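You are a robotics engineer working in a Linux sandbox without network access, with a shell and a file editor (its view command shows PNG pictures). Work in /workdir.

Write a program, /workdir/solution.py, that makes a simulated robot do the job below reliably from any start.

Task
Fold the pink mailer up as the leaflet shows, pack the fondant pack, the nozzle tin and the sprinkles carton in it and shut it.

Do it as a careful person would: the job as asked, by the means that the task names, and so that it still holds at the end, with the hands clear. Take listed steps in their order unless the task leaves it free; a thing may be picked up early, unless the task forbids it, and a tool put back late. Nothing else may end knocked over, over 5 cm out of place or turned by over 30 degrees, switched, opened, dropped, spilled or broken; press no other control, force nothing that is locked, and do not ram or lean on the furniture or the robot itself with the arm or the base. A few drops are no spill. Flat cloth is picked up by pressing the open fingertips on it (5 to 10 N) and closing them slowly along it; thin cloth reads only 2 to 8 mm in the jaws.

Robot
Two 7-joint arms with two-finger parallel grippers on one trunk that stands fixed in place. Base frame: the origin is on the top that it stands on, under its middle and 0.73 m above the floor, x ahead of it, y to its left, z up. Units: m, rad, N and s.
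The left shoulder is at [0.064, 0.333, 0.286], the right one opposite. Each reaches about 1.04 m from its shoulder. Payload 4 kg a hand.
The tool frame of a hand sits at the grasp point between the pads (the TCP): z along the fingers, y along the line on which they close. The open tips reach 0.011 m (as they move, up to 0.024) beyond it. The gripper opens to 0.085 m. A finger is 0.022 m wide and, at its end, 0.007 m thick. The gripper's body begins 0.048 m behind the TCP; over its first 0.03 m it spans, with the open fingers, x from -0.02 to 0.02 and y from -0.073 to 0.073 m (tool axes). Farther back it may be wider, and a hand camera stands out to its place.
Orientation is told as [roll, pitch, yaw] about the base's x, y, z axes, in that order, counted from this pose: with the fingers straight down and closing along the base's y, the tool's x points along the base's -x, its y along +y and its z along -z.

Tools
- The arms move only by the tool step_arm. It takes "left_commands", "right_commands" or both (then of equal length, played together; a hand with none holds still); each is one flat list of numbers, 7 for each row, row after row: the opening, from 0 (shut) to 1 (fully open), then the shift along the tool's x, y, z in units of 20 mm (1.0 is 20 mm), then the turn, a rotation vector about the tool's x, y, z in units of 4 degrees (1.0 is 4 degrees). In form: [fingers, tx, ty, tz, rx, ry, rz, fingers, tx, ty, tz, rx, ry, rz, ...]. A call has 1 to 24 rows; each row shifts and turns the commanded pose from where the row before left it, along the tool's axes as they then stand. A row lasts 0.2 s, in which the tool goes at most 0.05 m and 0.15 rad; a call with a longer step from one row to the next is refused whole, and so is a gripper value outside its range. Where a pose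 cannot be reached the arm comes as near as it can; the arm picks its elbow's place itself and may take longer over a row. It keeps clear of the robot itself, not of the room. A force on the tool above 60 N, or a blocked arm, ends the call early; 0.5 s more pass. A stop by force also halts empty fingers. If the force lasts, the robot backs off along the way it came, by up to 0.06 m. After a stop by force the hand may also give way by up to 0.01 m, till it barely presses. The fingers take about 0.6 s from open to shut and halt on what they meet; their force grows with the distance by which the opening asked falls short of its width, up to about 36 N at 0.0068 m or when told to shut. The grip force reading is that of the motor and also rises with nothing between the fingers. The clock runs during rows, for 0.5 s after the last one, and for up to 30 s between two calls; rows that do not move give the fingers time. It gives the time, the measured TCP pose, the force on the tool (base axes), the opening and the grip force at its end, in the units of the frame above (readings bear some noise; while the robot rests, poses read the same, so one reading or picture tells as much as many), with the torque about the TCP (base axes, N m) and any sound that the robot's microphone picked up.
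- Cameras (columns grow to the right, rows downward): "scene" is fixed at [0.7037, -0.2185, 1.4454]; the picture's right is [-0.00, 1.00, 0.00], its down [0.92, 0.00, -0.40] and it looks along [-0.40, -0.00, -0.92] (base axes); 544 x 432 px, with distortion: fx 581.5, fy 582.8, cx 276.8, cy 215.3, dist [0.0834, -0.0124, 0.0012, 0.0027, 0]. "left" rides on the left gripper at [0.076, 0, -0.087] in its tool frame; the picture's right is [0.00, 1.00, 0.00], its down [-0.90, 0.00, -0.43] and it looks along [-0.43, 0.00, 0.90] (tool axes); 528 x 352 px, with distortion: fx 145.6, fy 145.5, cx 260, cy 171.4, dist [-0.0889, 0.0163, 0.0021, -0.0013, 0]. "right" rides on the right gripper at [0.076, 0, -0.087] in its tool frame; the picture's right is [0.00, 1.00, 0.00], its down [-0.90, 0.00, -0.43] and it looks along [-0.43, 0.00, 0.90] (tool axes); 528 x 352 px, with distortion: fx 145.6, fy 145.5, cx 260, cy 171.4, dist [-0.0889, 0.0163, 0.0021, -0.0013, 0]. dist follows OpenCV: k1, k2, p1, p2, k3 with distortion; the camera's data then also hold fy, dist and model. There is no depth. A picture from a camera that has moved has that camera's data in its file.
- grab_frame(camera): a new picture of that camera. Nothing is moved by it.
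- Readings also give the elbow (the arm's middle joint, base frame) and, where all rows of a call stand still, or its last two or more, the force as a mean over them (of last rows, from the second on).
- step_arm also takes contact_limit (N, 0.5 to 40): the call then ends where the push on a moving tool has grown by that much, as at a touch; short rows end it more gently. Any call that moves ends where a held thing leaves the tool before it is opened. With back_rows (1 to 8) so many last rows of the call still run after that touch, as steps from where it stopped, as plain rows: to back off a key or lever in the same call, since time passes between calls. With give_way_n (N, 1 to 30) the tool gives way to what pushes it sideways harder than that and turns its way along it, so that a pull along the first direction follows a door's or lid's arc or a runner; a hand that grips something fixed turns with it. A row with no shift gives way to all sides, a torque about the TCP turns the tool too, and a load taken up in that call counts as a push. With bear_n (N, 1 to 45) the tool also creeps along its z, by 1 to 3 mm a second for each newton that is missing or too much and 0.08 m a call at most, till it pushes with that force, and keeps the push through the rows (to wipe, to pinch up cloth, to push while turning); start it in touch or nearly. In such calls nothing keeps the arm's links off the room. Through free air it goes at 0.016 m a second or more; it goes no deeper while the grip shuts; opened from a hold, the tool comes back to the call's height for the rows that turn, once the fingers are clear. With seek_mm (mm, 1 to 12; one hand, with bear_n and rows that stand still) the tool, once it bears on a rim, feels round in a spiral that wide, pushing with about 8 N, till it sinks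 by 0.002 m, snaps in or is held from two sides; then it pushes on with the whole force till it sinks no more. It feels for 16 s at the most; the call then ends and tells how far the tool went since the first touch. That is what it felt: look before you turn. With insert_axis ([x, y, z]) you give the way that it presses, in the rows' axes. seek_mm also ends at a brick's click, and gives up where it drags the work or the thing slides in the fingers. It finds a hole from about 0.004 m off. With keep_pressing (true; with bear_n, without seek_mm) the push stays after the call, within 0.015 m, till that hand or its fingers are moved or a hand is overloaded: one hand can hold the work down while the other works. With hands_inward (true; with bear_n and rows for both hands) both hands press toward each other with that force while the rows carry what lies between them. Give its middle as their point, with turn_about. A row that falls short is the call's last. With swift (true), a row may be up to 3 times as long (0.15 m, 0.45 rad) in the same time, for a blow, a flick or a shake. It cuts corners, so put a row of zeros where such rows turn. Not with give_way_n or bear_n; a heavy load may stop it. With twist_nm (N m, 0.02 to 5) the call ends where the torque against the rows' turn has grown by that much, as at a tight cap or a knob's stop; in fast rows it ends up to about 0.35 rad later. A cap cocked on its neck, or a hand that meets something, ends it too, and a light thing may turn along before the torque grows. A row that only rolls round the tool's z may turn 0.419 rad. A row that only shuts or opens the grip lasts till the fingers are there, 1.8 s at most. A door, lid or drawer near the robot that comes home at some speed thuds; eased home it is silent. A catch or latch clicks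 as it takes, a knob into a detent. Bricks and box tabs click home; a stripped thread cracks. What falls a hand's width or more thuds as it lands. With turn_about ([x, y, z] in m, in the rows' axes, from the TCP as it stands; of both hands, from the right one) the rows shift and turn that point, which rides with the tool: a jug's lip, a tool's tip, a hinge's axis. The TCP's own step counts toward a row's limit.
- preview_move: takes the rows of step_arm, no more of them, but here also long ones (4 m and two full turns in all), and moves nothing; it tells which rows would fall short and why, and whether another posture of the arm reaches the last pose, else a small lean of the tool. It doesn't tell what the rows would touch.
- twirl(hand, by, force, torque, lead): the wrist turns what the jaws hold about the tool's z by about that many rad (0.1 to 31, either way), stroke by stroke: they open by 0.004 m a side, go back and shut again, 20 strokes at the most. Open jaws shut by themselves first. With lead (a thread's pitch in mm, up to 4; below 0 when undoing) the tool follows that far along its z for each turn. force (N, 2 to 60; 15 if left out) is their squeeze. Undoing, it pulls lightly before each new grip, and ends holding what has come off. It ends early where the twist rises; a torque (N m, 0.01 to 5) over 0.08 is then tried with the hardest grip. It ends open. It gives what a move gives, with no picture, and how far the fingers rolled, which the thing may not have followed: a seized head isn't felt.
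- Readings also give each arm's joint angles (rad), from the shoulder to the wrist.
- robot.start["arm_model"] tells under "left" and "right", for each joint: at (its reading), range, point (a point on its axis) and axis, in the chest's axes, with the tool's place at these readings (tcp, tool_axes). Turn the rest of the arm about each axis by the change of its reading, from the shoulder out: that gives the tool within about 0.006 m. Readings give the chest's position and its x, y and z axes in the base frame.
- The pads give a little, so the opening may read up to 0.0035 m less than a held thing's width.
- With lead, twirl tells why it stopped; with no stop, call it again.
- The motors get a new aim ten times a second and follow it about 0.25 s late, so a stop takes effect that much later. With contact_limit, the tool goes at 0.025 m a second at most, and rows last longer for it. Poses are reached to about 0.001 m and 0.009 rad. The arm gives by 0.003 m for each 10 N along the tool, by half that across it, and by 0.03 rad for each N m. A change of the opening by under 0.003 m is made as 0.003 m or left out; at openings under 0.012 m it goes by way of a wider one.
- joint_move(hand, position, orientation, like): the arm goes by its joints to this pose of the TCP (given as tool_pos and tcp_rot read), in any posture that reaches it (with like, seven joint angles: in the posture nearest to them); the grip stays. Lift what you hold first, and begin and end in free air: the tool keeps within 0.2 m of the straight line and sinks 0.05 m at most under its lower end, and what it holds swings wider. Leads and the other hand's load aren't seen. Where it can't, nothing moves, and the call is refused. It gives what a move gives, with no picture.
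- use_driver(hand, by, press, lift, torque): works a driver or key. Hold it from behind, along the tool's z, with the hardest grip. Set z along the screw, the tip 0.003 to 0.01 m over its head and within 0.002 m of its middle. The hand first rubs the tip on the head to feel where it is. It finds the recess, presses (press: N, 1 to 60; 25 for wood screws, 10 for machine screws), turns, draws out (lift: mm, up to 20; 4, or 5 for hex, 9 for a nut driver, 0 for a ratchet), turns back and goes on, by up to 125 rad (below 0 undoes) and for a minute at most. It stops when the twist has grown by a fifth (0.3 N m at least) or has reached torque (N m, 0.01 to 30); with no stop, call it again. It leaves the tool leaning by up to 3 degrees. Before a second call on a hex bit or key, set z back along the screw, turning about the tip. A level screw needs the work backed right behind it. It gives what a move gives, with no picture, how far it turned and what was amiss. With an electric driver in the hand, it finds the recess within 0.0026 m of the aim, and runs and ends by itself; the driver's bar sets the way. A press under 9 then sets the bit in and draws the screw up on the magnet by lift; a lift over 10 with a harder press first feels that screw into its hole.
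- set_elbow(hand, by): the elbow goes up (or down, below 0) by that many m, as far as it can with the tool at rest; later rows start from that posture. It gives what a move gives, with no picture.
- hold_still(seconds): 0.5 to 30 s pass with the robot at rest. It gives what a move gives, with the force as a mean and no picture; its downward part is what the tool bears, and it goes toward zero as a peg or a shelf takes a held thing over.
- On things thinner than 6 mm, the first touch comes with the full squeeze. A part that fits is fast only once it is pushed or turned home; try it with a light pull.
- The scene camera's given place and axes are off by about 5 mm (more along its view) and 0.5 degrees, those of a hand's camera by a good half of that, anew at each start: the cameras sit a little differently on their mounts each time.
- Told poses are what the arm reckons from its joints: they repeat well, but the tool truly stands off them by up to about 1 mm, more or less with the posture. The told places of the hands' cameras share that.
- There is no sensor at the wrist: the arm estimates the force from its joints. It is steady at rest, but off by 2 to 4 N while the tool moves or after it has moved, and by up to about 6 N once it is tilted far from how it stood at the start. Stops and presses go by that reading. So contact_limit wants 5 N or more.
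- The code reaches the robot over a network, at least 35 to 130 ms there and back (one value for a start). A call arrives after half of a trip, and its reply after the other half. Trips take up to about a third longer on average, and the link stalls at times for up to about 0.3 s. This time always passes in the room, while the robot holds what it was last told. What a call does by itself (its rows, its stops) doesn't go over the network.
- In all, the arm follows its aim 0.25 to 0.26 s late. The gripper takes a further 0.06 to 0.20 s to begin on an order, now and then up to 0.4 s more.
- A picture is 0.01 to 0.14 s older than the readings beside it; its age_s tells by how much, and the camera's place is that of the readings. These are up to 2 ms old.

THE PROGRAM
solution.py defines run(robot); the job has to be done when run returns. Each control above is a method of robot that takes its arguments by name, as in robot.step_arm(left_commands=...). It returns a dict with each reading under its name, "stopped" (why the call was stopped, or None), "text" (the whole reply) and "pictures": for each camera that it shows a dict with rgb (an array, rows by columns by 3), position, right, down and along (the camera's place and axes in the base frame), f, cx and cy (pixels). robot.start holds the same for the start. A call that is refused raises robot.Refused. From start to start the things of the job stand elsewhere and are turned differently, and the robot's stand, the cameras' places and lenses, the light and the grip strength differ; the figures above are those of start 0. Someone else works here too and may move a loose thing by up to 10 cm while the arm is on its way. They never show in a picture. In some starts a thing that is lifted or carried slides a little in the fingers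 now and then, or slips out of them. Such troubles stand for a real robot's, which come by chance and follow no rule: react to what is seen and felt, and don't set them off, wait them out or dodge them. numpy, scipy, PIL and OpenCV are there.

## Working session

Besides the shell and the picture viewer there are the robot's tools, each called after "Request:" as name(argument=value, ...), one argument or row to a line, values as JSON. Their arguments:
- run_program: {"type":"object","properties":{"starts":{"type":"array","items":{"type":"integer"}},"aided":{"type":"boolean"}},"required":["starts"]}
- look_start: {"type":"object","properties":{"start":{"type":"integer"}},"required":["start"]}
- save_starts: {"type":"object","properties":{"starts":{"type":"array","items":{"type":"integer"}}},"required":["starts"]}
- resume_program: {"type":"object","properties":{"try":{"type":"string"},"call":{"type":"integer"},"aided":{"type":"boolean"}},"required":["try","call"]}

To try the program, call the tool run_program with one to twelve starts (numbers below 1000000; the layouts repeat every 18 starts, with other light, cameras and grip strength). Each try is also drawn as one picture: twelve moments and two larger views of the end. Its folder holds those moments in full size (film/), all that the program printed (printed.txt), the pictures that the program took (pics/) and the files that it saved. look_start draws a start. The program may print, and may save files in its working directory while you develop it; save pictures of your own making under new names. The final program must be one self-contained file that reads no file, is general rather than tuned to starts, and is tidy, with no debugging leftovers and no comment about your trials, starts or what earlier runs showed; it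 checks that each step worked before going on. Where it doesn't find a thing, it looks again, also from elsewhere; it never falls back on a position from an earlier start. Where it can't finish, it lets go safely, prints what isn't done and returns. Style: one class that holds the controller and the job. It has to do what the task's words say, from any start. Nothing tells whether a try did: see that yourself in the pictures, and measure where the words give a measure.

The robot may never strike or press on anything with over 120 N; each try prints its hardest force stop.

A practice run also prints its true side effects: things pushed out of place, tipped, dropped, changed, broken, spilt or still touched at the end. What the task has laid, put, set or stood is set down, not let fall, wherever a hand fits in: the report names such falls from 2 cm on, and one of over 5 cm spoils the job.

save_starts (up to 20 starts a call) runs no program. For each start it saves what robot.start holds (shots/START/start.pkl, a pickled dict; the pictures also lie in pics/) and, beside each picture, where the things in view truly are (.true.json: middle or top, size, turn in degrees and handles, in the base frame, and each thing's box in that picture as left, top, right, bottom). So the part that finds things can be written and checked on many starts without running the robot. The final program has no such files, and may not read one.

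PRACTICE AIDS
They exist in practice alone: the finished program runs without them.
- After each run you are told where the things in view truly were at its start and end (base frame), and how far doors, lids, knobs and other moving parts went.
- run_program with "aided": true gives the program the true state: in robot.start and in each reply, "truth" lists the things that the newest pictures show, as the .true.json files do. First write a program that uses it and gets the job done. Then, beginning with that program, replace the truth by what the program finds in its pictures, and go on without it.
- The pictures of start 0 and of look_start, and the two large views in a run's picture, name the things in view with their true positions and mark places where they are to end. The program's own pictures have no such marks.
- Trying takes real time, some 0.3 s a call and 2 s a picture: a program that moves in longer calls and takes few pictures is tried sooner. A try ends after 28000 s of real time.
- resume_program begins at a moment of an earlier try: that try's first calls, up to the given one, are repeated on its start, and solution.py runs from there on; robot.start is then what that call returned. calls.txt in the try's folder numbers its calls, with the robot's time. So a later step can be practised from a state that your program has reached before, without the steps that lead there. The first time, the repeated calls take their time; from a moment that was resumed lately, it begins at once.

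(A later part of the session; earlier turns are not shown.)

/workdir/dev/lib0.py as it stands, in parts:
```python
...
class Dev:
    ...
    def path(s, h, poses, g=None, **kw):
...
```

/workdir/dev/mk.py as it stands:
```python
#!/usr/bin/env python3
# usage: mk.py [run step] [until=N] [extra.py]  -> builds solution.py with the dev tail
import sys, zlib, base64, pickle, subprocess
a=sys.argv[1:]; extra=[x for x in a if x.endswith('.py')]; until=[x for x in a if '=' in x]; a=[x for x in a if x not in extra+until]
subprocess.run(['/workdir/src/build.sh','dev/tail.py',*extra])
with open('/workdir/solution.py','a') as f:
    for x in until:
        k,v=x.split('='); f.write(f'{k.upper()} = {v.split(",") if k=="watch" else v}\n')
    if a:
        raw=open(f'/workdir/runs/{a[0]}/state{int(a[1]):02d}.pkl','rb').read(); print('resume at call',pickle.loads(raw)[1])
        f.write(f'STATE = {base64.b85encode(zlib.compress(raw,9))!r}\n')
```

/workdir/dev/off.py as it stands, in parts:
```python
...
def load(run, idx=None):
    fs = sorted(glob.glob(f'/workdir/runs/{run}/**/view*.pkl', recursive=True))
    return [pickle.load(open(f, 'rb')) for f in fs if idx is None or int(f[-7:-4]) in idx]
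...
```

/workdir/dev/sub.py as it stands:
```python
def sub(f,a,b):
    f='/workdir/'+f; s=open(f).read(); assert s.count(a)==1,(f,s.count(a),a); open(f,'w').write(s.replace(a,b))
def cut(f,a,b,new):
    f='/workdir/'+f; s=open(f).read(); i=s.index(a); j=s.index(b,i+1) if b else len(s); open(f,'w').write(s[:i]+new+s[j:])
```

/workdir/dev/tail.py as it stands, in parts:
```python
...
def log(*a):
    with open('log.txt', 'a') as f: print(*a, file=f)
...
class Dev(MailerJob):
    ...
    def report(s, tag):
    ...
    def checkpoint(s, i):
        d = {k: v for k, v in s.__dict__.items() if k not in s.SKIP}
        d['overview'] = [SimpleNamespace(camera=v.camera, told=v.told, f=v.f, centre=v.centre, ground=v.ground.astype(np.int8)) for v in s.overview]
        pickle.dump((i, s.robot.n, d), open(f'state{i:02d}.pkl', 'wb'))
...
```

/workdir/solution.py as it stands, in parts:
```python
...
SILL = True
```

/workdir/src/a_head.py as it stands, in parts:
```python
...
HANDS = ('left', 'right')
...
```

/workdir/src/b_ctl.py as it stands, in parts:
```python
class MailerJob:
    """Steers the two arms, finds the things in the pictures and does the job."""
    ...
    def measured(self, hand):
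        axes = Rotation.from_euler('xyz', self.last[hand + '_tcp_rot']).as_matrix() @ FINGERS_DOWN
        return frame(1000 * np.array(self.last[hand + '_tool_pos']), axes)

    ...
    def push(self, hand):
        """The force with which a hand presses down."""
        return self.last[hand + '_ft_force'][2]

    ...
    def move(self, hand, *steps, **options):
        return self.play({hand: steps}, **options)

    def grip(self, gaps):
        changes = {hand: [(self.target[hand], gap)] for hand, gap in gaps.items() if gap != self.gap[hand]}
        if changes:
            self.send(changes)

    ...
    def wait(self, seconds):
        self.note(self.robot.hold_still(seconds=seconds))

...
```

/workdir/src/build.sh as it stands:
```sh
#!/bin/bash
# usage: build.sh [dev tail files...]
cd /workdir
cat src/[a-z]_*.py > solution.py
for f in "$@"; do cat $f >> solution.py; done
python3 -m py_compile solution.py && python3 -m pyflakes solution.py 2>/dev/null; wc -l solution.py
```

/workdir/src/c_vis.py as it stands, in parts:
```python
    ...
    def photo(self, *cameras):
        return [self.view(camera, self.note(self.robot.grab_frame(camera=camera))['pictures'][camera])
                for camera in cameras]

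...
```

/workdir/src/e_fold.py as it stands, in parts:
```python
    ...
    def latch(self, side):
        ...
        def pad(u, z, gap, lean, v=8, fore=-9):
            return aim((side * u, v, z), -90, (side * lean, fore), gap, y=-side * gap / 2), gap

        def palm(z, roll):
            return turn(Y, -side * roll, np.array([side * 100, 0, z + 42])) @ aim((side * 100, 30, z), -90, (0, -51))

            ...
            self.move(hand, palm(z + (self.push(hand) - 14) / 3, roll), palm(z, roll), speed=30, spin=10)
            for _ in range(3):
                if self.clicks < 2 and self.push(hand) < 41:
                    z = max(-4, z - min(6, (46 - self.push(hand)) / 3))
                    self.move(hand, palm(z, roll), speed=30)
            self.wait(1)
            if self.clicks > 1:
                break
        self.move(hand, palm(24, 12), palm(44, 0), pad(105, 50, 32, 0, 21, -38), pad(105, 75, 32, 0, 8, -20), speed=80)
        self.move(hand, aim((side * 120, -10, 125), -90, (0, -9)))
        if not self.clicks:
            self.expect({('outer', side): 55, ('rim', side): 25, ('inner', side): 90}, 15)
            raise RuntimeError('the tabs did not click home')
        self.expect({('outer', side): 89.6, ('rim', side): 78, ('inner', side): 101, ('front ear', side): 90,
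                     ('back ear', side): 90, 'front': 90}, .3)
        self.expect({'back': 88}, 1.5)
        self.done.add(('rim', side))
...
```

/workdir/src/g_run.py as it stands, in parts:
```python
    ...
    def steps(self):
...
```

```bash
cd /workdir && for s in 8 0; do echo "== $s"; awk '/STEP 5/{c++} c==1' runs/043_start$s/log.txt | awk '/GAUGE ou/{f=1} f' | sed 's/ SILL[lr][-0-9]* q\[[^]]*\]//g; s/<first_end//' | cut -c1-130 | awk '/let_go|TROUBLE/{print; exit} {print}' ; done; awk '/def latch/,/def first_end/' runs/043_start8/solution.py | sed -n 10,34p
```

```text
== 8
 GAUGE ou+ 48
   c252 t386 grip:255<latch |L [172  18 107] g85 F[0 0 0] |R [-100   37   24] g3 F[-1 -4  7] 
   c253 t387 latch:1188 |L [114   9  46] g85 F[ 1 -1  1] |R [-100   37   24] g3 F[-1 -4  7] 
   c254 t391 raise_elbow:268<latch |L [115   9  46] g85 F[ 0 -1  0] |R [-100   37   24] g3 F[-1 -3  7] ['left hand out of reach, a
   c255 t392 latch:1190 |L [63  9 64] g85 F[ 0  1 -1] |R [-100   37   24] g3 F[ 0 -4  7] 
   c256 t395 latch:1191 |L [88  8 37] g32 F[ 2 -1  1] |R [-100   37   24] g3 F[ 0 -3  8] 
   c257 t397 latch:1193 |L [89 22 41] g32 F[ 1 -1  0] |R [-100   37   24] g3 F[ 0 -2  8] 
   c258 t399 latch:1195 |L [100  30  37] g20 F[  2 -10  14] |R [-97  36  24] g3 F[0 2 8] 
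   c259 t400 latch:1200 |L [102  30  31] g20 F[ 1 -8 16] |R [-97  36  24] g3 F[0 2 8] 
   c260 t401 latch:1200 |L [102  30  29] g20 F[ 0 -5 32] |R [-97  36  24] g3 F[0 2 8] 
   c261 t402 latch:1200 |L [102  29  25] g21 F[ 0 -3 32] |R [-97  36  24] g3 F[0 2 8] 
   c262 t403 latch:1200 |L [103  29  25] g21 F[ 0 -2 40] |R [-97  36  24] g3 F[0 2 8] 
   c263 t404 latch:1205 |L [104  29  24] g21 F[-1 -4 38] |R [-97  36  24] g3 F[0 2 8] 
   c264 t405 wait:263<latch |L [105  29  24] g21 F[ 0 -4 38] |R [-97  36  24] g3 F[0 2 8] 
   c265 t406 latch:1205 |L [106  29  24] g21 F[-1 -4 38] |R [-97  36  24] g3 F[0 2 8] 
   c266 t408 wait:263<latch |L [106  29  24] g21 F[-1 -4 38] |R [-97  36  24] g3 F[0 2 8] 
   c267 t409 latch:1205 |L [106  29  24] g22 F[-3 -6 37] |R [-97  36  24] g3 F[0 2 8] 
   c268 t410 wait:263<latch |L [106  29  23] g22 F[-3 -6 37] |R [-97  36  24] g3 F[0 2 7] 
   c269 t411 latch:1205 |L [107  29  24] g24 F[-1 -9 38] |R [-97  36  24] g3 F[0 2 8] 
   c270 t412 wait:263<latch |L [107  29  24] g24 F[-1 -9 38] |R [-97  36  24] g3 F[0 2 8] 
   c271 t413 latch:1205 |L [107  28  24] g26 F[ -2 -11  38] |R [-97  36  24] g3 F[0 2 8] 
   c272 t415 wait:263<latch |L [107  28  24] g26 F[ -2 -12  38] |R [-97  36  24] g3 F[0 3 8] 
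   c273 t416 latch:1205 |L [107  28  24] g27 F[ -1 -13  38] |R [-97  36  24] g3 F[0 3 7] 
   c274 t417 wait:263<latch |L [107  28  24] g28 F[ -1 -13  37] |R [-97  36  24] g3 F[0 3 7] ['heard: click, click']
   c275 t419 latch:1207 |L [100  31  48] g19 F[ 0 -2 -2] |R [-97  36  24] g3 F[ 1 -1  1] ['stopped in row 6 (left hand): the held 
   c276 t420 latch:1207 |L [100  30  57] g19 F[ 0 -1 -1] |R [-97  36  24] g3 F[0 0 0] 
   c277 t421 latch:1207 |L [100  30  81] g19 F[ 0 -3 -2] 
   c278 t423 latch:1208 |L [119 -10 125] g18 F[ 2 -1  0] 
   c279 t424 grip:255<let_go |L [119 -10 125] g18 F[ 2 -1  0] |R [-97  35  25] g36 F[0 0 0] 
== 0
 GAUGE ou+ 47
   c241 t379 grip:255<latch |L [172  21 107] g85 F[-1  0  1] 
   c242 t381 latch:1188 |L [115   8  45] g85 F[-1  0  2] |R [-100   37   24] g3 F[-1 -2  4] 
   c243 t384 raise_elbow:268<latch |L [115   9  45] g85 F[0 1 2] ['left hand out of reach, approached as far as the arm can: row 1
   c244 t385 latch:1190 |L [64  8 64] g85 F[0 2 0] 
   c245 t387 latch:1191 |L [88  9 37] g32 F[-2  0  1] 
   c246 t389 latch:1193 |L [89 21 41] g32 F[0 2 0] |R [-99  36  24] g3 F[-1 -2  4] 
   c247 t391 latch:1195 |L [100  30  38] g21 F[  0 -10  16] |R [-97  35  24] g3 F[0 2 4] 
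   c248 t392 latch:1200 |L [101  30  31] g20 F[-2 -6 18] 
   c249 t394 latch:1200 |L [103  28  26] g21 F[0 0 1] |R [-96  36  25] g3 F[-2  2  0] ['stopped in row 1 (left hand): the held thi
   c250 t396 latch:1200 |L [105  29  26] g20 F[0 0 0] |R [-96  35  25] g3 F[-1  1 -2] ['stopped in row 1 (left hand): the held thi
   c251 t397 latch:1200 |L [105  30  26] g20 F[-2  2 27] |R [-96  35  24] g3 F[-1  1 -2] 
   c252 t397 latch:1200 |L [105  29  24] g20 F[-2  3 40] 
   c253 t398 latch:1205 |L [107  29  24] g20 F[-2  1 37] 
   c254 t400 wait:263<latch |L [107  28  24] g21 F[-2  1 36] 
   c255 t401 latch:1205 |L [107  28  24] g22 F[-3  0 40] 
   c256 t402 wait:263<latch |L [107  28  23] g22 F[-2 -1 39] 
   c257 t404 latch:1205 |L [108  28  23] g23 F[-4 -4 34] |R [-96  36  24] g3 F[-2  4 -2] 
   c258 t405 wait:263<latch |L [108  28  23] g23 F[-4 -5 35] |R [-95  37  24] g3 F[-3  4 -3] 
   c259 t406 latch:1205 |L [108  28  23] g24 F[-5 -4 40] ['heard: click, click']
   c260 t407 wait:263<latch |L [108  28  23] g24 F[-4 -5 39] |R [-95  37  24] g3 F[-2  4 -2] 
   c261 t408 latch:1207 |L [101  30  48] g18 F[ 1  1 -1] |R [-97  36  24] g3 F[-2 -1 -1] ['stopped in row 5 (left hand): the held 
   c262 t409 latch:1207 |L [100  30  57] g18 F[-1  2 -1] 
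   c263 t410 latch:1207 |L [100  30  80] g18 F[-1  1 -1] |R [-97  36  24] g3 F[-2  0 -2] 
   c264 t412 latch:1208 |L [120 -10 125] g18 F[0 1 0] 
   c265 t413 grip:255<let_go |R [-97  36  25] g36 F[-2  0 -2] 

        self.clicks = 0
        self.grip({hand: 85})
        self.move(hand, pad(156, 90, 85, 15), pad(156, 34, 85, 15))
        self.raise_elbow(hand)
        self.move(hand, pad(130, 42, 85, 15), pad(104.5, 53, 85, 15), speed=100)
        self.move(hand, pad(104.5, 53, 65, 15), pad(104.5, 53, 45, 15), pad(104.5, 42, 40, 8), pad(104.5, 36, 32, 0),
                  speed=60)
        self.move(hand, pad(105, 38, 32, 0, 15, -25), pad(105, 40, 32, 0, 21, -36), speed=40)
        self.raise_elbow(hand)
        self.move(hand, pad(105, 42, 32, 0, 30, -51), pad(105, 42, 24, 0, 30, -51), (palm(36, 4), 19), (palm(30, 9), 19),
                  speed=40)
        z = 30
        while self.push(hand) < 34 and z > 4:
            z -= min(7, (40 - self.push(hand)) / 2.2)
            self.move(hand, palm(z, 9), speed=40)
        for roll in range(12, 28, 3):
            if self.clicks > 1:
                break
            z = max(0, z - np.clip((40 - self.push(hand)) / 2.2, -2, 3))
            self.move(hand, palm(z, roll), speed=30, spin=10)
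            self.wait(.5)
        self.move(hand, palm(24, 12), palm(45, 0), palm(80, 0), speed=80)
        self.move(hand, aim((side * 120, -10, 125), -90, (0, -9)))
        if not self.clicks:
```

```bash
cd /workdir && for s in 5 6 9 10 13 2; do echo "== $s"; awk '/STEP 5/{c++} c==1' runs/046_start$s/log.txt | awk '/GAUGE ou\+ [45]/{print prev; f=1} f; {prev=$0}' | grep -v wait | sed 's/ SILL[lr][-0-9]* q\[[^]]*\]//g; s/<first_end//; s/^   //' | cut -c1-140 | awk '/LOOK|latch:122[2-9]/' | cut -c1-125| head -7; done
```

```text
== 5
 LOOK locate:1484<look<confirm lrs d0.3 m0.012 cpu0.3 t421 v81 at[200.7 -80.2  89.2] err[-0.3  0.8 -0.2] back=86/85 frea+=90/
c287 t434 latch:1222 |L [90 19 41] g33 F[ 2 -4  4] 
c288 t435 latch:1224 |L [89 26 44] g33 F[ 0 -1  1] ['row 3 (left hand): the held thing left the tool']
c289 t437 latch:1224 |L [90 30 43] g31 F[ 3 -5  5] |R [-100   34   24] g3 F[-2  1  1] 
c290 t438 latch:1224 |L [97 29 42] g31 F[-15  -2  24] |R [-97  32  24] g3 F[ 8  1 -1] 
== 6
 LOOK locate:1484<look<confirm lrs d0.3 m0.015 cpu0.3 t491 v90 at[201.  -79.1  88.7] err[-1.   0.9 -0.1] frea+=90/85 baea+=90
c319 t504 latch:1222 |L [89 21 41] g33 F[-1  2  2] |R [-100   33   23] g3 F[1 0 6] 
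c320 t507 latch:1224 |L [99 28 40] g25 F[-11   1  22] |R [-97  32  23] g3 F[5 1 8] 
== 9
 LOOK locate:1484<look<confirm lrs d0.4 m0.015 cpu0.3 t357 v73 at[207.8 -81.6  87.3] err[-0.2  2.4  0.1] frea+=88/84 baea+=89
c249 t371 latch:1222 |L [89 19 42] g32 F[-1 -3  3] |R [-100   38   24] g3 F[-2  0  7] 
c250 t372 latch:1224 |L [97 28 44] g31 F[-16  -1  28] |R [-97  37  24] g3 F[7 3 6] 
== 10
 LOOK locate:1484<look<confirm lrs d0.3 m0.015 cpu0.3 t385 v75 at[204.4 -83.1  86.6] err[-0.6 -0.1  0. ] back=82/82 frea+=90/
c268 t396 latch:1222 |L [90 20 42] g32 F[ 4 -3  2] |R [-99  34  23] g3 F[-3  1  8] 
c269 t398 latch:1224 |L [98 29 42] g28 F[-12  -1  24] |R [-96  33  23] g3 F[2 2 7] 
== 13
 LOOK locate:1484<look<confirm lrs d0.3 m0.014 cpu0.2 t334 v63 at[205.2 -81.   87.6] err[-0.8  1.  -0.1] frea+=89/85 baea+=89
c226 t347 latch:1222 |L [90 20 41] g31 F[0 0 2] |R [-100   35   24] g3 F[0 2 8] 
c227 t349 latch:1224 |L [99 28 41] g25 F[-16  -1  21] |R [-97  34  24] g3 F[4 2 8] 
== 2
 LOOK locate:1484<look<confirm lrs d0.3 m0.018 cpu0.3 t426 v92 at[206.8 -81.9  86.9] err[-0.2  3.1  0.4] frea+=90/85 baea+=90
c272 t439 latch:1222 |L [89 20 40] g33 F[-3 -3  2] |R [-100   37   24] g3 F[ 0  1 12] 
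c273 t441 latch:1224 |L [98 29 40] g23 F[-16  -1  20] |R [-97  36  24] g3 F[ 5  0 12] 
```

```bash
cd /workdir && for r in 043_start8 043_start0 046_start7 046_start14 046_start13; do echo "== $r"; awk '/STEP 5/{c++} c==1' runs/$r/log.txt | grep LOOK | head -9 | sed 's/ LOOK locate:[0-9]*<look<//; s/cpu[0-9.]* //' | cut -c1-190 | grep -v "^approach lr d... m..... t[0-9]* v[0-9]* at[^e]*err[^]]*]$" | head -5; grep -o "front=[0-9/]*" runs/$r/log.txt | tr '\n' ' '; echo; done
```

```text
== 043_start8
approach lr d0.4 m0.005 t316 v65 at[297.    0.2  90.7] err[-0.  -0.8  0.1] frea+=87/86 ri+=9/10
approach lr d0.3 m0.007 t334 v67 at[314.4 -57.7 120. ] err[-0.6 -0.7  0.1] front=80/83 frea+=87/90 ri+=9/11 in+=88/91 frea-=85/86
approach lr d0.2 m0.017 t368 v69 at[231.8 -51.2  89.7] err[-1.2  1.8  0.2] back=85/84 frea+=87/85 baea+=86/89 ri+=9/10 frea-=85/85 baea-=91/89 ri-=10/6 in-=88/92
confirm lrs d0.2 m0.017 t383 v72 at[234.8 -55.4  87.1] err[-1.2  1.6 -0.1] back=85/86 frea+=89/85 baea+=89/89 ou+=46/48 ri+=9/11 in+=89/90 baea-=94/89
approach lr d0.5 m0.004 t440 v74 at[229.6 -50.1  91.5] err[ 0.6 -1.1 -0.2] front=88/90 back=87/88 frea+=90/90 ou+=90/90 ri+=73/78 in+=106/101 baea-=87/89 ri-=10/10 in-=88/89
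front=11/91 front=11/9 front=11/12 front=79/82 front=71/73 front=73/76 front=80/83 front=88/90 front=89/90 
== 043_start0
approach lr d0.4 m0.005 t311 v61 at[297.1   0.9  90.6] err[ 0.1 -0.1 -0. ] front=72/74 baea+=86/88 frea-=85/86 baea-=86/89
approach lr d0.3 m0.006 t328 v63 at[314.8 -58.4 119.9] err[-0.2 -0.4 -0. ] front=80/83 frea+=87/90 baea+=86/88 in+=88/92 frea-=85/85 baea-=86/88 in-=88/90
approach lr d0.3 m0.011 t362 v65 at[232.1 -51.3  89.3] err[-0.9  0.7 -0.2] back=86/85 frea+=87/85 baea+=86/89 in+=88/89 baea-=91/89 ri-=9/6 in-=88/92
confirm lrs d0.3 m0.014 t377 v68 at[236.  -55.3  85.9] err[-0.   1.7 -0.1] back=87/88 frea+=89/85 baea+=89/89 ou+=46/47 ri+=10/12 in+=88/91 baea-=94/89
approach lr d0.6 m0.005 t428 v70 at[231.  -49.8  90.5] err[ 1.  -0.8 -0.1] front=88/90 back=88/89 frea+=90/90 ou+=90/90 ri+=78/78 in+=102/101 baea-=86/89 ri-=9/10 in-=88/89
front=6/93 front=6/4 front=6/5 front=79/82 front=79/83 front=71/73 front=72/75 front=72/71 front=72/77 front=72/74 front=80/83 front=88/90 front=90/90 
== 046_start7
approach lr d0.5 m0.005 t233 v50 at[299.8  -8.8  92. ] err[-0.2  0.2 -0.3] front=72/73 baea+=86/86 frea-=85/87
approach lr d0.3 m0.006 t250 v52 at[316.  -59.2 120.1] err[ 1.  -1.2 -0. ] front=79/82 frea+=86/89 frea-=85/85 baea-=85/85 ri-=8/11 in-=88/90
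approach lr d0.3 m0.016 t283 v54 at[201.2 -72.9  92.3] err[0.2 2.1 0. ] back=86/86 frea+=86/85 baea+=86/89 in+=88/88 baea-=88/89 ri-=8/7
approach lr d0.3 m0.015 t286 v56 at[201.1 -73.2  92.3] err[0.1 1.8 0. ] in-=88/92
raise_outer lrs d0.3 m0.013 t294 v59 at[200.4 -76.7  90.9] err[-0.6  1.3 -0.3] baea+=86/89 ou+=18/19 ri+=10/11 in+=89/90 baea-=90/89 ri-=8/4
front=79/81 front=70/72 front=70/70 front=72/74 front=72/73 front=79/82 front=79/73 front=79/80 
== 046_start14
approach lr d0.5 m0.007 t272 v50 at[296.5  -2.1  90.6] err[-0.5 -0.1  0.1] ri-=11/11
approach lr d0.3 m0.007 t289 v52 at[314.2 -58.4 120.2] err[-0.8 -0.4  0.3] front=80/81 ri+=8/11 in+=88/90 frea-=85/90 baea-=86/88 ri-=11/10 in-=88/91
approach lr d0.2 m0.020 t324 v54 at[204.3 -74.3  90.6] err[0.3 1.7 0.1] back=86/86 frea+=86/85 baea+=85/89 ri+=8/9 in+=88/87 frea-=85/83 baea-=89/89 ri-=11/11
approach lr d0.2 m0.021 t326 v56 at[204.1 -74.1  90.6] err[0.1 1.9 0.1] in-=88/88
raise_outer lrs d0.2 m0.021 t335 v59 at[202.4 -78.3  89.6] err[0.4 1.7 0.2] ou+=18/20 in+=89/88 frea-=85/86
front=79/82 front=79/79 front=71/72 front=73/75 front=80/81 front=88/90 front=90/90 
== 046_start13
approach lr d0.5 m0.005 t265 v53 at[297.1   0.7  89.8] err[-0.9  1.7  0.3] frea+=85/86 frea-=86/89 baea-=86/88 in-=88/88
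approach lr d0.3 m0.007 t284 v55 at[315.9 -59.3 120. ] err[0.9 0.7 0.1] front=79/83 frea+=85/90 in+=88/92 frea-=86/85 in-=88/90
approach lr d0.2 m0.017 t318 v57 at[203.  -75.5  90.9] err[-1.   1.5 -0.2] back=84/83 frea+=85/85 baea+=86/89 in+=88/87 frea-=86/82 baea-=89/89 ri-=9/6
raise_outer lrs d0.3 m0.015 t326 v60 at[201.9 -78.9  89.7] err[-1.1  1.1  0.2] frea+=86/85 baea+=86/88 ou+=19/17 ri+=9/11 in+=89/91 frea-=86/85 in-=88/92
confirm lrs d0.3 m0.014 t334 v63 at[205.2 -81.   87.6] err[-0.8  1.  -0.1] frea+=89/85 baea+=89/88 ou+=47/47 frea-=86/87 baea-=93/89 in-=88/91
front=79/81 front=72/74 front=72/73 front=72/75 front=79/83 front=79/80 front=76/81 
```

View /workdir/runs/046_start7/film.png

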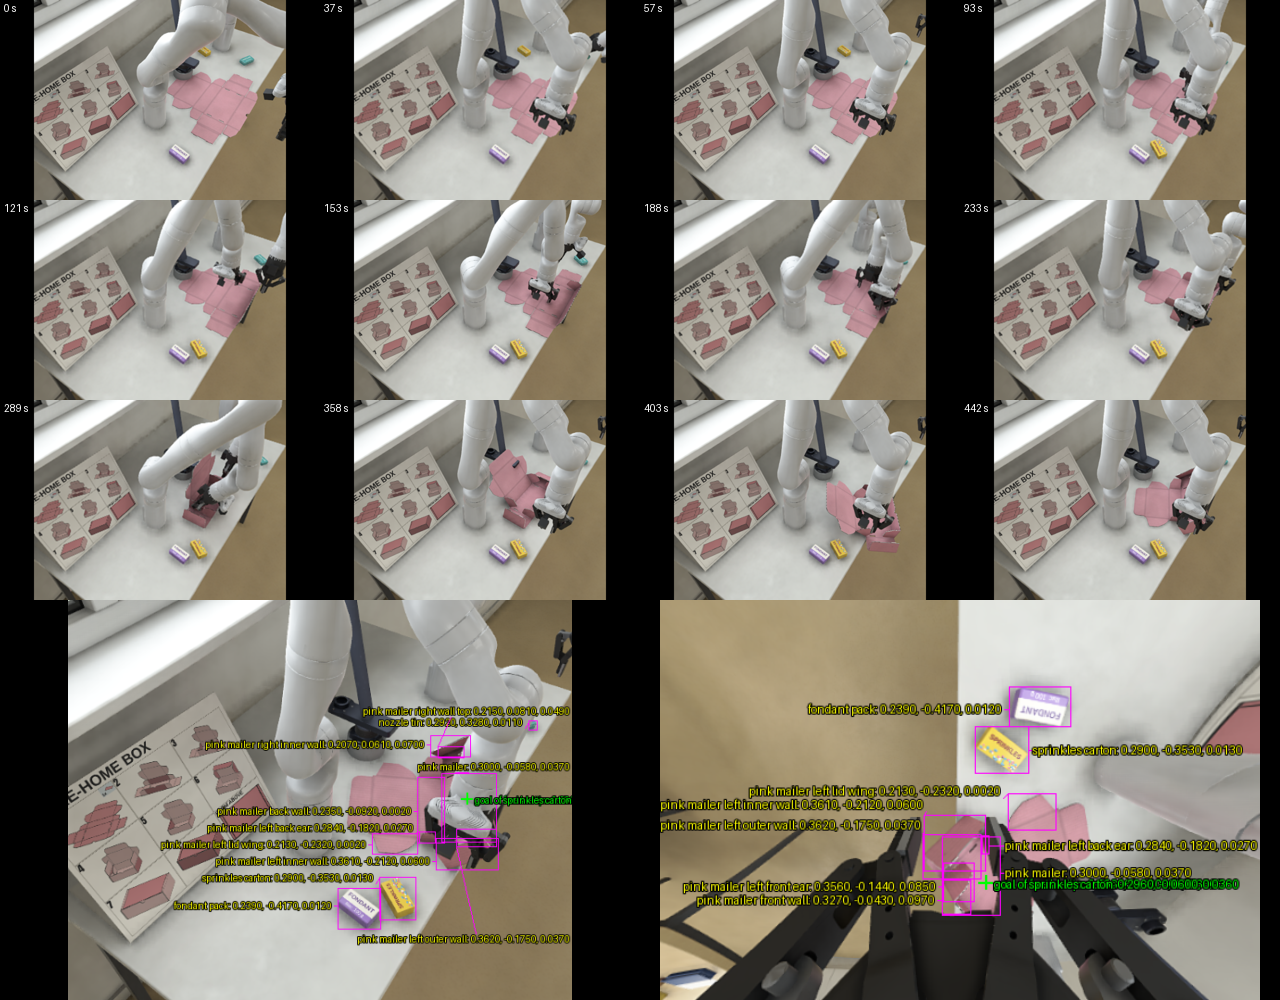

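```bash
cd /workdir && cat > /tmp/x.py <<'EOF'
_l = MailerJob.latch
def latch(s, side):
    log('LATCH at c', s.robot.n); s.checkpoint(20); _l(s, side)
MailerJob.latch = latch
MailerJob.withdraw = lambda s: 1/0
EOF
dev/mk.py 046_start7 5 watch=latch until=6 /tmp/x.py; grep -n "" runs/046_start7/calls.txt | sed -n 222,230p | cut -c1-120
```

```text
1519 solution.py
resume at call 167
222:222 302.1 s grab_frame
223:223 302.2 s grab_frame
224:224 304.1 s step_arm
225:225 305.4 s step_arm
226:226 309.8 s set_elbow
227:227 311.2 s step_arm
228:228 313.6 s step_arm
229:229 315.2 s step_arm
230:230 317.1 s step_arm
```

```bash
cd /workdir && cat > dev/mid.py <<'EOF'
#!/usr/bin/env python3
# usage: mid.py run step view "gaps" "code" [mk args] : resume in mid-step with the belief stored in a view file
import sys, pickle, subprocess
run, step, view, gaps, code, *rest = sys.argv[1:]
d = pickle.load(open(f'/workdir/runs/{run}/view{int(view):03d}.pkl', 'rb'))
open('/tmp/mid.py', 'w').write(f'''
BELIEF, EXPECTED = {({k: float(v) for k, v in d['belief'].items()})!r}, {({k: tuple(map(float, v)) for k, v in d['expected'].items()})!r}
def run(robot):
    s = Dev(robot); s.steps(); s.belief, s.expected = BELIEF, EXPECTED
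    s.target = {{h: s.measured(h) for h in HANDS}}; s.gap = dict(zip(HANDS, {gaps}))
    try:
        {code}
    except RuntimeError as e: print('TROUBLE', e); log('TROUBLE', e)
    s.photo('scene'); s.report('END')
''')
subprocess.run(['/workdir/dev/mk.py', run, step, *rest, '/tmp/mid.py'])
EOF
chmod +x dev/mid.py; dev/mid.py 046_start7 5 62 "(0,0)" "s.look(CAMERAS); s.latch(1)" watch=latch
```

```text
1523 solution.py
resume at call 167
```

Request:
resume_program(
  try="046_start7",
  call=223,
  aided=true,
)

```text
start 7: the program ran to its end; ended at 348 s after 91 calls; force stops 0; side effects: kit box left back ear is still touched; picture: runs/047_start7/film.png
truly, at the start (base frame, m): pink mailer middle [0.271, -0.071, 0.002], turned 91.0 degrees; fondant pack middle [0.239, -0.417, 0.012], turned -7.0 degrees; pink mailer inside top [0.267, -0.071, 0.003], turned 91.0 degrees; nozzle tin middle [0.232, 0.281, 0.011], turned 65.0 degrees; sprinkles carton middle [0.003, 0.222, 0.013], turned -18.0 degrees; pink mailer left front ear middle [0.356, -0.195, 0.002], turned to -0.0 degrees (shut 90.0, open 0.0); pink mailer left inner wall middle [0.273, -0.267, 0.002], turned to 0.0 degrees (shut 90.0, open 0.0); pink mailer left wall top middle [0.273, -0.235, 0.002], turned to 0.0 degrees (shut 90.0, open 0.0); pink mailer left outer wall middle [0.272, -0.203, 0.002], turned to -0.0 degrees (shut 90.0, open 0.0); pink mailer front wall middle [0.356, -0.07, 0.002], turned to -0.0 degrees (shut 90.0, open 0.0); pink mailer right front ear middle [0.354, 0.055, 0.002], turned to -0.0 degrees (shut 90.0, open 0.0); pink mailer right inner wall middle [0.269, 0.126, 0.002], turned to 0.0 degrees (shut 90.0, open 0.0); pink mailer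 right wall top middle [0.27, 0.094, 0.002], turned to 0.0 degrees (shut 90.0, open 0.0); pink mailer right outer wall middle [0.27, 0.062, 0.002], turned to 0.0 degrees (shut 90.0, open 0.0); pink mailer left back ear middle [0.188, -0.196, 0.002], turned to 0.0 degrees (shut 90.0, open 0.0); pink mailer right back ear middle [0.186, 0.053, 0.002], turned to 0.0 degrees (shut 90.0, open 0.0)
truly, at the end (base frame, m): pink mailer middle [0.208, -0.079, 0.002], turned 87.0 degrees; fondant pack middle [0.239, -0.417, 0.012], turned -7.0 degrees; pink mailer inside top [0.204, -0.079, 0.003], turned 87.0 degrees; nozzle tin middle [0.292, 0.328, 0.011], turned -31.0 degrees; sprinkles carton middle [0.29, -0.353, 0.013], turned 147.0 degrees; pink mailer left back ear middle [0.17, -0.176, 0.031], turned to 92.5 degrees (shut 90.0, open 0.0); pink mailer left outer wall middle [0.202, -0.211, 0.002], turned to 1.0 degrees (shut 90.0, open 0.0); pink mailer left front ear middle [0.241, -0.183, 0.033], turned to 84.5 degrees (shut 90.0, open 0.0); pink mailer left inner wall middle [0.201, -0.243, 0.032], turned to 88.0 degrees (shut 90.0, open 0.0); pink mailer right lid wing middle [0.15, 0.037, 0.116], turned to 0.2 degrees (shut 90.0, open 0.0); pink mailer left lid wing middle [0.14, -0.189, 0.115], turned to 0.2 degrees (shut 90.0, open 0.0); pink mailer left wall top middle [0.201, -0.243, 0.003], turned to 8.3 degrees (shut 90.0, open 0.0); pink mailer right inner wall middle [0.214, 0.032, 0.062], turned to 77.1 degrees (shut 90.0, open 0.0); pink mailer right wall top middle [0.215, 0.06, 0.051], turned to 36.5 degrees (shut 90.0, open 0.0); pink mailer back wall middle [0.15, -0.076, 0.031], turned to 86.4 degrees (shut 90.0, open 0.0); pink mailer right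 front ear middle [0.25, 0.022, 0.034], turned to 83.9 degrees (shut 90.0, open 0.0)
truly, parts that move: pink mailer left front ear turns from 90 (shut) to 0 (open) degrees: -0 at the start, -9 to 150.4 on the way, 84.5 at the end; pink mailer left inner wall turns from 90 (shut) to 0 (open) degrees: 0 at the start, -0.1 to 154.4 on the way, 88 at the end; pink mailer left wall top turns from 90 (shut) to 0 (open) degrees: 0 at the start, -0.1 to 21.2 on the way, 8.3 at the end; pink mailer left outer wall turns from 90 (shut) to 0 (open) degrees: -0 at the start, -0.1 to 1 on the way, 1 at the end; pink mailer front wall turns from 90 (shut) to 0 (open) degrees: -0 at the start, -0 to 139.2 on the way, 79.1 at the end; pink mailer right front ear turns from 90 (shut) to 0 (open) degrees: -0 at the start, -9 to 152.9 on the way, 83.9 at the end; pink mailer right inner wall turns from 90 (shut) to 0 (open) degrees: 0 at the start, 0 to 154.3 on the way, 77.1 at the end; pink mailer right wall top turns from 90 (shut) to 0 (open) degrees: 0 at the start, 0 to 75.9 on the way, 36.5 at the end
TROUBLE the tabs did not click home
```

```bash
cd /workdir && cat > dev/lg.sh <<'EOF'
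#!/bin/bash
# lg.sh run [width]: compact log
sed 's/ SILL[lr][-0-9]* q\[[^]]*\]//g; s/<[a-z]*_end//; s/^   //; s/ t[0-9]* / /; s/locate:[0-9]*<look<//; s/cpu[0-9.]* //; s/  */ /g; s/\[ /[/g; s/the held thing left the tool/HTL/; s/out of reach, approached as far as the arm can/OOR/' /workdir/runs/$1/log.txt | cut -c1-${2:-170}
EOF
chmod +x dev/lg.sh; dev/lg.sh 047_start7 | grep -v "wait.*\] $"
```

```text
 LOOK <module> lrs d0.3 m0.016 v51 at[203.9 -78.1 88.8] err[-0.1 1.9 -0.1] back=87/88 ou+=47/49 ri+=9/10 in+=88/89 frea-=84/84 baea-=92/89 ri-=8/6 in-=88/90
c171 grip:260<latch< |L [169 16 106] g85 F[0 1 0] |R [-102 38 24] g3 F[-3 1 6] back=87 ou+=47 ri+=9 in+=88 frea-=84 baea-=92 ri-=8 in-=88 
c174 latch:1217<<module> |L [115 8 46] g85 F[-1 -2 -1] |R [-102 37 24] g3 F[-2 1 6] frea+=86 baea+=86 
c177 raise_elbow:279<latch< |R [-102 37 24] g3 F[-2 1 7] ['left hand OOR: row 1']
c180 latch:1219<<module> |L [63 8 65] g85 F[2 0 -2] |R [-102 37 24] g3 F[-3 1 7] frea+=89 baea+=89 ou+=87 
c183 latch:1220<<module> |L [88 8 37] g32 F[-1 0 0] ou+=90 ri+=14 in+=126 
c186 latch:1222<<module> |L [89 21 41] g32 F[1 0 2] |R [-101 37 24] g3 F[-1 1 6] baea-=90 
c189 latch:1224<<module> |L [99 29 39] g21 F[-10 -1 19] |R [-99 36 24] g3 F[4 1 7] ri+=40 in+=124 baea-=89 
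c192 latch:1229<<module> |L [102 29 34] g20 F[-9 -1 16] |R [-99 36 24] g3 F[4 1 7] frea+=90 ri+=48 
c195 latch:1229<<module> |L [102 29 31] g20 F[0 -1 3] ri+=50 in+=123 ['row 1 (left hand): HTL']
c198 latch:1229<<module> |L [104 28 30] g20 F[-7 -2 25] ri+=52 
c201 latch:1231<<module> |L [106 29 29] g21 F[-9 -2 21] |R [-98 35 24] g3 F[3 1 1] ri+=54 
c204 latch:1235<<module> |L [106 28 29] g20 F[-6 0 35] ri+=56 
c207 latch:1235<<module> |L [107 28 25] g22 F[-4 -2 37] ri+=58 
c210 latch:1235<<module> |L [107 28 24] g22 F[-1 1 43] ri+=60 in+=120 
c213 wait:268<latch< |L [107 28 24] g22 F[-3 -1 43] ri+=61 in+=119 
c216 latch:1231<<module> |L [107 28 24] g23 F[-6 1 39] ri+=63 in+=117 
c219 latch:1235<<module> |L [107 28 24] g23 F[-6 0 45] 
c222 wait:268<latch< |L [107 28 24] g23 F[-6 0 45] ri+=64 in+=116 
c225 latch:1231<<module> |L [108 28 24] g24 F[-6 -2 44] |R [-97 36 24] g3 F[5 3 2] ri+=66 in+=114 
c228 wait:268<latch< |L [108 27 24] g24 F[-6 -1 45] ri+=67 in+=113 
c231 latch:1231<<module> |L [108 27 24] g26 F[-9 1 41] |R [-96 37 24] g3 F[7 4 1] ri+=69 in+=111 
c237 latch:1231<<module> |L [109 25 24] g27 F[-9 -3 38] |R [-95 37 24] g3 F[8 4 0] ri+=71 in+=110 
c240 latch:1235<<module> |L [109 25 24] g27 F[-9 -3 46] |R [-95 37 24] g3 F[9 5 0] 
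c243 wait:268<latch< |L [109 25 24] g27 F[-9 -4 46] |R [-95 37 24] g3 F[8 4 0] ri+=72 in+=108 
c246 latch:1231<<module> |L [109 25 24] g28 F[-9 -4 44] |R [-95 37 24] g3 F[8 4 0] ri+=74 in+=107 
c249 wait:268<latch< |L [109 25 24] g29 F[-9 -4 44] |R [-95 37 24] g3 F[8 4 0] ri+=76 in+=104 
c252 latch:1239<<module> |L [89 9 76] g32 F[-1 1 0] |R [-99 36 24] g3 F[-1 1 1] frea+=84 baea+=86 ou+=52 ri+=36 in+=77 baea-=92 
c255 latch:1240<<module> |L [119 -10 126] g32 F[-1 -2 -1] 
TROUBLE the tabs did not click home
END v52 at[203.9 -78.1 88.8] err[-4.1 0.9 1.7] frea+=84/85 ri+=36/25 in+=77/90 baea-=92/89
```

```bash
cd /workdir && cat > /tmp/e.py <<'EOF'
import sys; sys.path.insert(0,'/workdir/dev')
from sub import *
cut('src/e_fold.py', "        self.move(hand, pad(105, 42, 32, 0, 30, -51), pad(105, 42, 24", "        self.move(hand, palm(24, 12), palm(44, 0)", '''        self.move(hand, pad(105, 42, 32, 0, 30, -51), speed=40)
        self.move(hand, (palm(42, 0), 32), speed=40)
        self.grip({hand: 19})
        self.move(hand, palm(36, 3), palm(28, 5), speed=40)
        z = 28
        for roll in (5, 8, 11, 14, 18, 22, 26, 30, 8, 12, 16, 20, 25, 30, 34):
            self.move(hand, palm(z, roll), speed=30, spin=10)
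            while self.clicks < 2 and self.push(hand) < 40 and z > -2:
                z -= min(6, (46 - self.push(hand)) / 3)
                self.move(hand, palm(z, roll), speed=30)
            self.wait(1)
            if self.clicks > 1:
                break
''')
EOF
python3 /tmp/e.py; dev/mid.py 046_start7 5 62 "(0,0)" "s.look(CAMERAS); s.latch(1)" watch=latch
```

```text
1521 solution.py
resume at call 167
```

Request:
resume_program(
  try="046_start7",
  call=223,
  aided=true,
)

```text
start 7: the program ran to its end; ended at 378 s after 151 calls; force stops 0; side effects: kit box left back ear is still touched; picture: runs/048_start7/film.png
truly, at the start (base frame, m): pink mailer middle [0.271, -0.071, 0.002], turned 91.0 degrees; fondant pack middle [0.239, -0.417, 0.012], turned -7.0 degrees; pink mailer inside top [0.267, -0.071, 0.003], turned 91.0 degrees; nozzle tin middle [0.232, 0.281, 0.011], turned 65.0 degrees; sprinkles carton middle [0.003, 0.222, 0.013], turned -18.0 degrees; pink mailer left front ear middle [0.356, -0.195, 0.002], turned to -0.0 degrees (shut 90.0, open 0.0); pink mailer left inner wall middle [0.273, -0.267, 0.002], turned to 0.0 degrees (shut 90.0, open 0.0); pink mailer left wall top middle [0.273, -0.235, 0.002], turned to 0.0 degrees (shut 90.0, open 0.0); pink mailer left outer wall middle [0.272, -0.203, 0.002], turned to -0.0 degrees (shut 90.0, open 0.0); pink mailer front wall middle [0.356, -0.07, 0.002], turned to -0.0 degrees (shut 90.0, open 0.0); pink mailer right front ear middle [0.354, 0.055, 0.002], turned to -0.0 degrees (shut 90.0, open 0.0); pink mailer right inner wall middle [0.269, 0.126, 0.002], turned to 0.0 degrees (shut 90.0, open 0.0); pink mailer right wall top middle [0.27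, 0.094, 0.002], turned to 0.0 degrees (shut 90.0, open 0.0); pink mailer right outer wall middle [0.27, 0.062, 0.002], turned to 0.0 degrees (shut 90.0, open 0.0); pink mailer left back ear middle [0.188, -0.196, 0.002], turned to 0.0 degrees (shut 90.0, open 0.0); pink mailer right back ear middle [0.186, 0.053, 0.002], turned to 0.0 degrees (shut 90.0, open 0.0)
truly, at the end (base frame, m): pink mailer middle [0.206, -0.079, 0.002], turned 89.0 degrees; fondant pack middle [0.239, -0.417, 0.012], turned -7.0 degrees; pink mailer inside top [0.202, -0.079, 0.003], turned 89.0 degrees; nozzle tin middle [0.292, 0.328, 0.011], turned -31.0 degrees; sprinkles carton middle [0.29, -0.353, 0.013], turned 147.0 degrees; pink mailer left back ear middle [0.17, -0.177, 0.031], turned to 91.4 degrees (shut 90.0, open 0.0); pink mailer left outer wall middle [0.203, -0.211, 0.002], turned to 1.1 degrees (shut 90.0, open 0.0); pink mailer left front ear middle [0.241, -0.182, 0.033], turned to 84.4 degrees (shut 90.0, open 0.0); pink mailer left inner wall middle [0.202, -0.243, 0.032], turned to 87.9 degrees (shut 90.0, open 0.0); pink mailer left wall top middle [0.202, -0.244, 0.003], turned to 8.3 degrees (shut 90.0, open 0.0); pink mailer right lid wing middle [0.146, 0.036, 0.116], turned to 0.2 degrees (shut 90.0, open 0.0); pink mailer left lid wing middle [0.14, -0.191, 0.115], turned to 0.2 degrees (shut 90.0, open 0.0); pink mailer right inner wall middle [0.208, 0.032, 0.062], turned to 74.6 degrees (shut 90.0, open 0.0); pink mailer right wall top middle [0.209, 0.06, 0.051], turned to 39.0 degrees (shut 90.0, open 0.0); pink mailer back wall middle [0.148, -0.078, 0.031], turned to 86.8 degrees (shut 90.0, open 0.0); pink mailer right front ear middle [0.246,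 0.023, 0.034], turned to 84.2 degrees (shut 90.0, open 0.0)
truly, parts that move: pink mailer left front ear turns from 90 (shut) to 0 (open) degrees: -0 at the start, -0 to 84.5 on the way, 84.4 at the end; pink mailer left inner wall turns from 90 (shut) to 0 (open) degrees: 0 at the start, 0 to 88 on the way, 87.9 at the end; pink mailer left wall top turns from 90 (shut) to 0 (open) degrees: 0 at the start, 0 to 8.4 on the way, 8.3 at the end; pink mailer left outer wall turns from 90 (shut) to 0 (open) degrees: -0 at the start, -0 to 1.1 on the way, 1.1 at the end; pink mailer front wall turns from 90 (shut) to 0 (open) degrees: -0 at the start, -0 to -0 on the way, -0 at the end; pink mailer right front ear turns from 90 (shut) to 0 (open) degrees: -0 at the start, -0 to 90.1 on the way, 84.2 at the end; pink mailer right inner wall turns from 90 (shut) to 0 (open) degrees: 0 at the start, 0 to 128 on the way, 74.6 at the end; pink mailer right wall top turns from 90 (shut) to 0 (open) degrees: 0 at the start, 0 to 79.4 on the way, 39 at the end
TROUBLE the tabs did not click home
```

```bash
cd /workdir; dev/lg.sh 048_start7 | tail -n +7 | sed 's/<<module>//; s/|R [^|]*F\[[^]]*\]//'
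```

```text
c186 latch:1222 |L [90 21 41] g31 F[2 -2 5]  frea+=90 ri+=12 baea-=89 
c189 latch:1224 |L [89 29 43] g31 F[3 -2 4]  in+=127 
c192 latch:1225 |L [97 30 43] g31 F[-5 0 1]  ri+=17 baea-=87 
c195 grip:260<latch< |L [97 30 43] g22 F[-3 0 2]  ri+=26 
c198 latch:1227 |L [100 30 40] g22 F[-2 -1 27]  ri+=36 in+=125 
c201 latch:1230 |L [100 30 36] g20 F[-2 -1 18]  ri+=42 in+=123 
c204 latch:1233 |L [101 30 31] g21 F[1 0 23]  ri+=44 
c207 latch:1233 |L [102 29 30] g21 F[3 0 36]  ri+=46 
c210 latch:1233 |L [102 29 29] g21 F[5 1 45] 
c213 wait:268<latch< |L [102 29 29] g21 F[5 0 43]  ri+=48 
c216 latch:1230 |L [103 29 28] g21 F[2 0 41]  ri+=50 
c219 wait:268<latch< |L [103 29 28] g21 F[2 0 41]  
c222 latch:1230 |L [105 29 28] g21 F[0 1 40]  ri+=54 in+=122 
c225 wait:268<latch< |L [105 29 28] g20 F[0 2 39] ri+=55 
c228 latch:1230 |L [106 29 28] g21 F[0 0 37]  ri+=57 
c231 latch:1233 |L [107 29 25] g22 F[2 2 38] ri+=59 in+=121 
c234 latch:1233 |L [107 29 24] g22 F[2 2 43]  
c237 wait:268<latch< |L [107 28 24] g22 F[4 0 44]  ri+=61 in+=119 
c240 latch:1230 |L [107 28 24] g23 F[-1 4 41]  ri+=65 in+=115 
c243 wait:268<latch< |L [107 28 24] g24 F[-1 4 39]  
c246 latch:1230 |L [107 28 24] g24 F[-4 2 37]  ri+=67 in+=112 
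c249 latch:1233 |L [107 28 24] g25 F[-2 3 45]  ri+=68 
c252 wait:268<latch< |L [107 28 24] g25 F[-3 3 44]  ri+=70 in+=110 
c255 latch:1230 |L [107 28 24] g27 F[-6 3 42]  
c258 wait:268<latch< |L [107 28 24] g27 F[-6 3 42]  
c261 latch:1230 |L [108 28 24] g29 F[-8 3 42]  
c264 wait:268<latch< |L [108 27 25] g29 F[-6 5 41] 
c267 latch:1230 |L [105 27 23] g21 F[7 1 52]  ri+=57 in+=120 
c270 wait:268<latch< |L [105 27 23] g21 F[7 1 52]  
c273 latch:1230 |L [106 28 22] g22 F[4 -1 48]  ri+=65 in+=115 
c276 wait:268<latch< |L [106 28 22] g22 F[4 -1 48]  ri+=66 in+=113 
c279 latch:1230 |L [106 28 22] g23 F[0 -1 46] ri+=72 in+=108 
c282 wait:268<latch< |L [106 28 22] g23 F[0 -1 46] ri+=74 in+=107 
c285 latch:1230 |L [107 28 22] g24 F[-1 2 43]  ri+=77 in+=103 
c288 wait:268<latch< |L [107 27 22] g24 F[-2 1 44] 
c291 latch:1230 |L [107 27 22] g26 F[-4 1 39] ri+=79 in+=101 
c294 latch:1233 |L [107 27 22] g26 F[-3 1 47]  
c297 wait:268<latch< |L [107 27 22] g26 F[-3 1 47] 
c300 latch:1230 |L [108 27 23] g28 F[-7 5 45]  
c303 wait:268<latch< |L [108 27 23] g29 F[-8 4 46]  
c306 latch:1230 |L [108 27 24] g31 F[-10 4 41]  ri+=78 in+=102 
c309 wait:268<latch< |L [108 27 24] g31 F[-10 3 42]  
c312 latch:1237 |L [88 8 75] g32 F[-1 -1 0]  frea+=84 baea+=86 ou+=55 ri+=39 in+=75 baea-=91 ou-=1 
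c315 latch:1238 |L [120 -10 126] g32 F[0 -1 1]  
TROUBLE the tabs did not click home
END v52 at[203.6 -78.3 88.8] err[-2.4 0.7 -0.1] frea+=84/85 ri+=39/25 in+=75/90
```

```bash
cd /workdir && ls runs/048_start7/film runs/048_start7/pics | head -30 | tr '\n' ' '; ls runs/048_start7/pics | wc -l; python3 -c "
from PIL import Image; import glob
f=sorted(glob.glob('runs/048_start7/film/*')); print([Image.open(x).size for x in f[:2]])"; for s in 5 6 9 10 13 2 14; do echo "== $s"; awk '/STEP 5/{c++} c==1' runs/046_start$s/log.txt | sed 's/ SILL[lr][-0-9]* q\[[^]]*\]//g' | grep "latch:12[23][4-9]" | grep -o "|L [^|]*F\[[^]]*\]" | sed 's/  */ /g; s/|L //' | head -7 | tr '\n' ';'; echo; done; echo second; awk '/STEP 6/{c++} c==1' runs/046_start14/log.txt | grep "latch:12[23]" | grep -o "|R [^|]*F\[[^]]*\]\|click" | sed 's/  */ /g; s/|R //' | tr '\n' ';'
```

```text
runs/048_start7/film: 00_302s.png 01_302s.png 02_302s.png 03_303s.png 04_319s.png 05_337s.png 06_337s.png 07_355s.png 08_374s.png 09_378s.png 10_378s.png 11_378s.png  runs/048_start7/pics: 258_scene.json 258_scene.png 259_left.json 259_left.png 260_right.json 260_right.png 261_scene.json 261_scene.png 263_left.json 263_left.png 264_right.json 264_right.png 266_left.json 266_left.png 267_right.json 206
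[(640, 400), (640, 400)]
== 5
[89 26 44] g33 F[ 0 -1 1];[90 30 43] g31 F[ 3 -5 5];[97 29 42] g31 F[-15 -2 24];[101 28 40] g32 F[-15 -2 32];[105 29 35] g26 F[-5 -4 33];[102 28 36] g30 F[-7 -2 44];[109 29 30] g24 F[-3 -1 39];
== 6
[99 28 40] g25 F[-11 1 22];[105 29 33] g21 F[-9 3 19];[104 29 32] g24 F[-5 3 33];[105 29 30] g24 F[-4 3 37];[108 28 25] g22 F[-1 5 41];[109 27 26] g26 F[-5 2 45];[109 27 26] g27 F[-6 2 46];
== 9
[97 28 44] g31 F[-16 -1 28];[99 28 44] g32 F[-17 0 37];[100 28 43] g32 F[-13 -1 43];[105 29 33] g28 F[-9 1 35];[105 29 32] g27 F[-7 0 44];[110 29 28] g26 F[-3 3 43];[110 28 27] g26 F[-7 0 44];
== 10
[98 29 42] g28 F[-12 -1 24];[103 29 40] g27 F[-7 0 33];[104 29 34] g26 F[-6 -1 32];[106 29 31] g24 F[-1 1 36];[110 29 27] g23 F[ 2 2 43];[110 29 27] g26 F[ 0 0 46];[110 28 26] g26 F[ 1 2 47];
== 13
[99 28 41] g25 F[-16 -1 21];[105 29 33] g22 F[-9 1 18];[104 28 33] g25 F[-8 3 34];[106 28 29] g25 F[-4 2 35];[109 28 26] g25 F[-3 4 41];[109 28 26] g26 F[-5 5 44];[110 26 26] g28 F[-8 0 44];
== 2
[98 29 40] g23 F[-16 -1 20];[107 29 32] g22 F[-9 0 19];[108 29 29] g22 F[-5 0 25];[108 29 28] g22 F[-4 1 40];[110 28 25] g23 F[-2 1 44];[110 27 25] g26 F[-5 1 44];[89 7 75] g32 F[-2 -2 -1];
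== 14
[102 28 35] g20 F[-1 1 1];[104 30 33] g19 F[-6 1 6];[106 30 30] g20 F[-5 0 12];[107 29 27] g20 F[-2 1 19];[107 29 26] g20 F[ 0 0 28];[108 29 25] g21 F[-1 2 38];[108 28 24] g21 F[ 0 4 44];
second
[-89 7 35] g32 F[0 2 2];[-89 20 39] g32 F[ 0 2 -1];[-103 29 33] g18 F[9 2 5];[-104 29 28] g18 F[6 5 6];[-105 28 27] g18 F[ 6 4 15];[-105 28 25] g18 F[ 2 2 28];[-106 28 25] g19 F[ 5 2 22];[-105 28 24] g20 F[ 3 3 35];[-105 27 23] g20 F[ 1 3 42];[-89 7 74] g32 F[ 0 1 -2];
```

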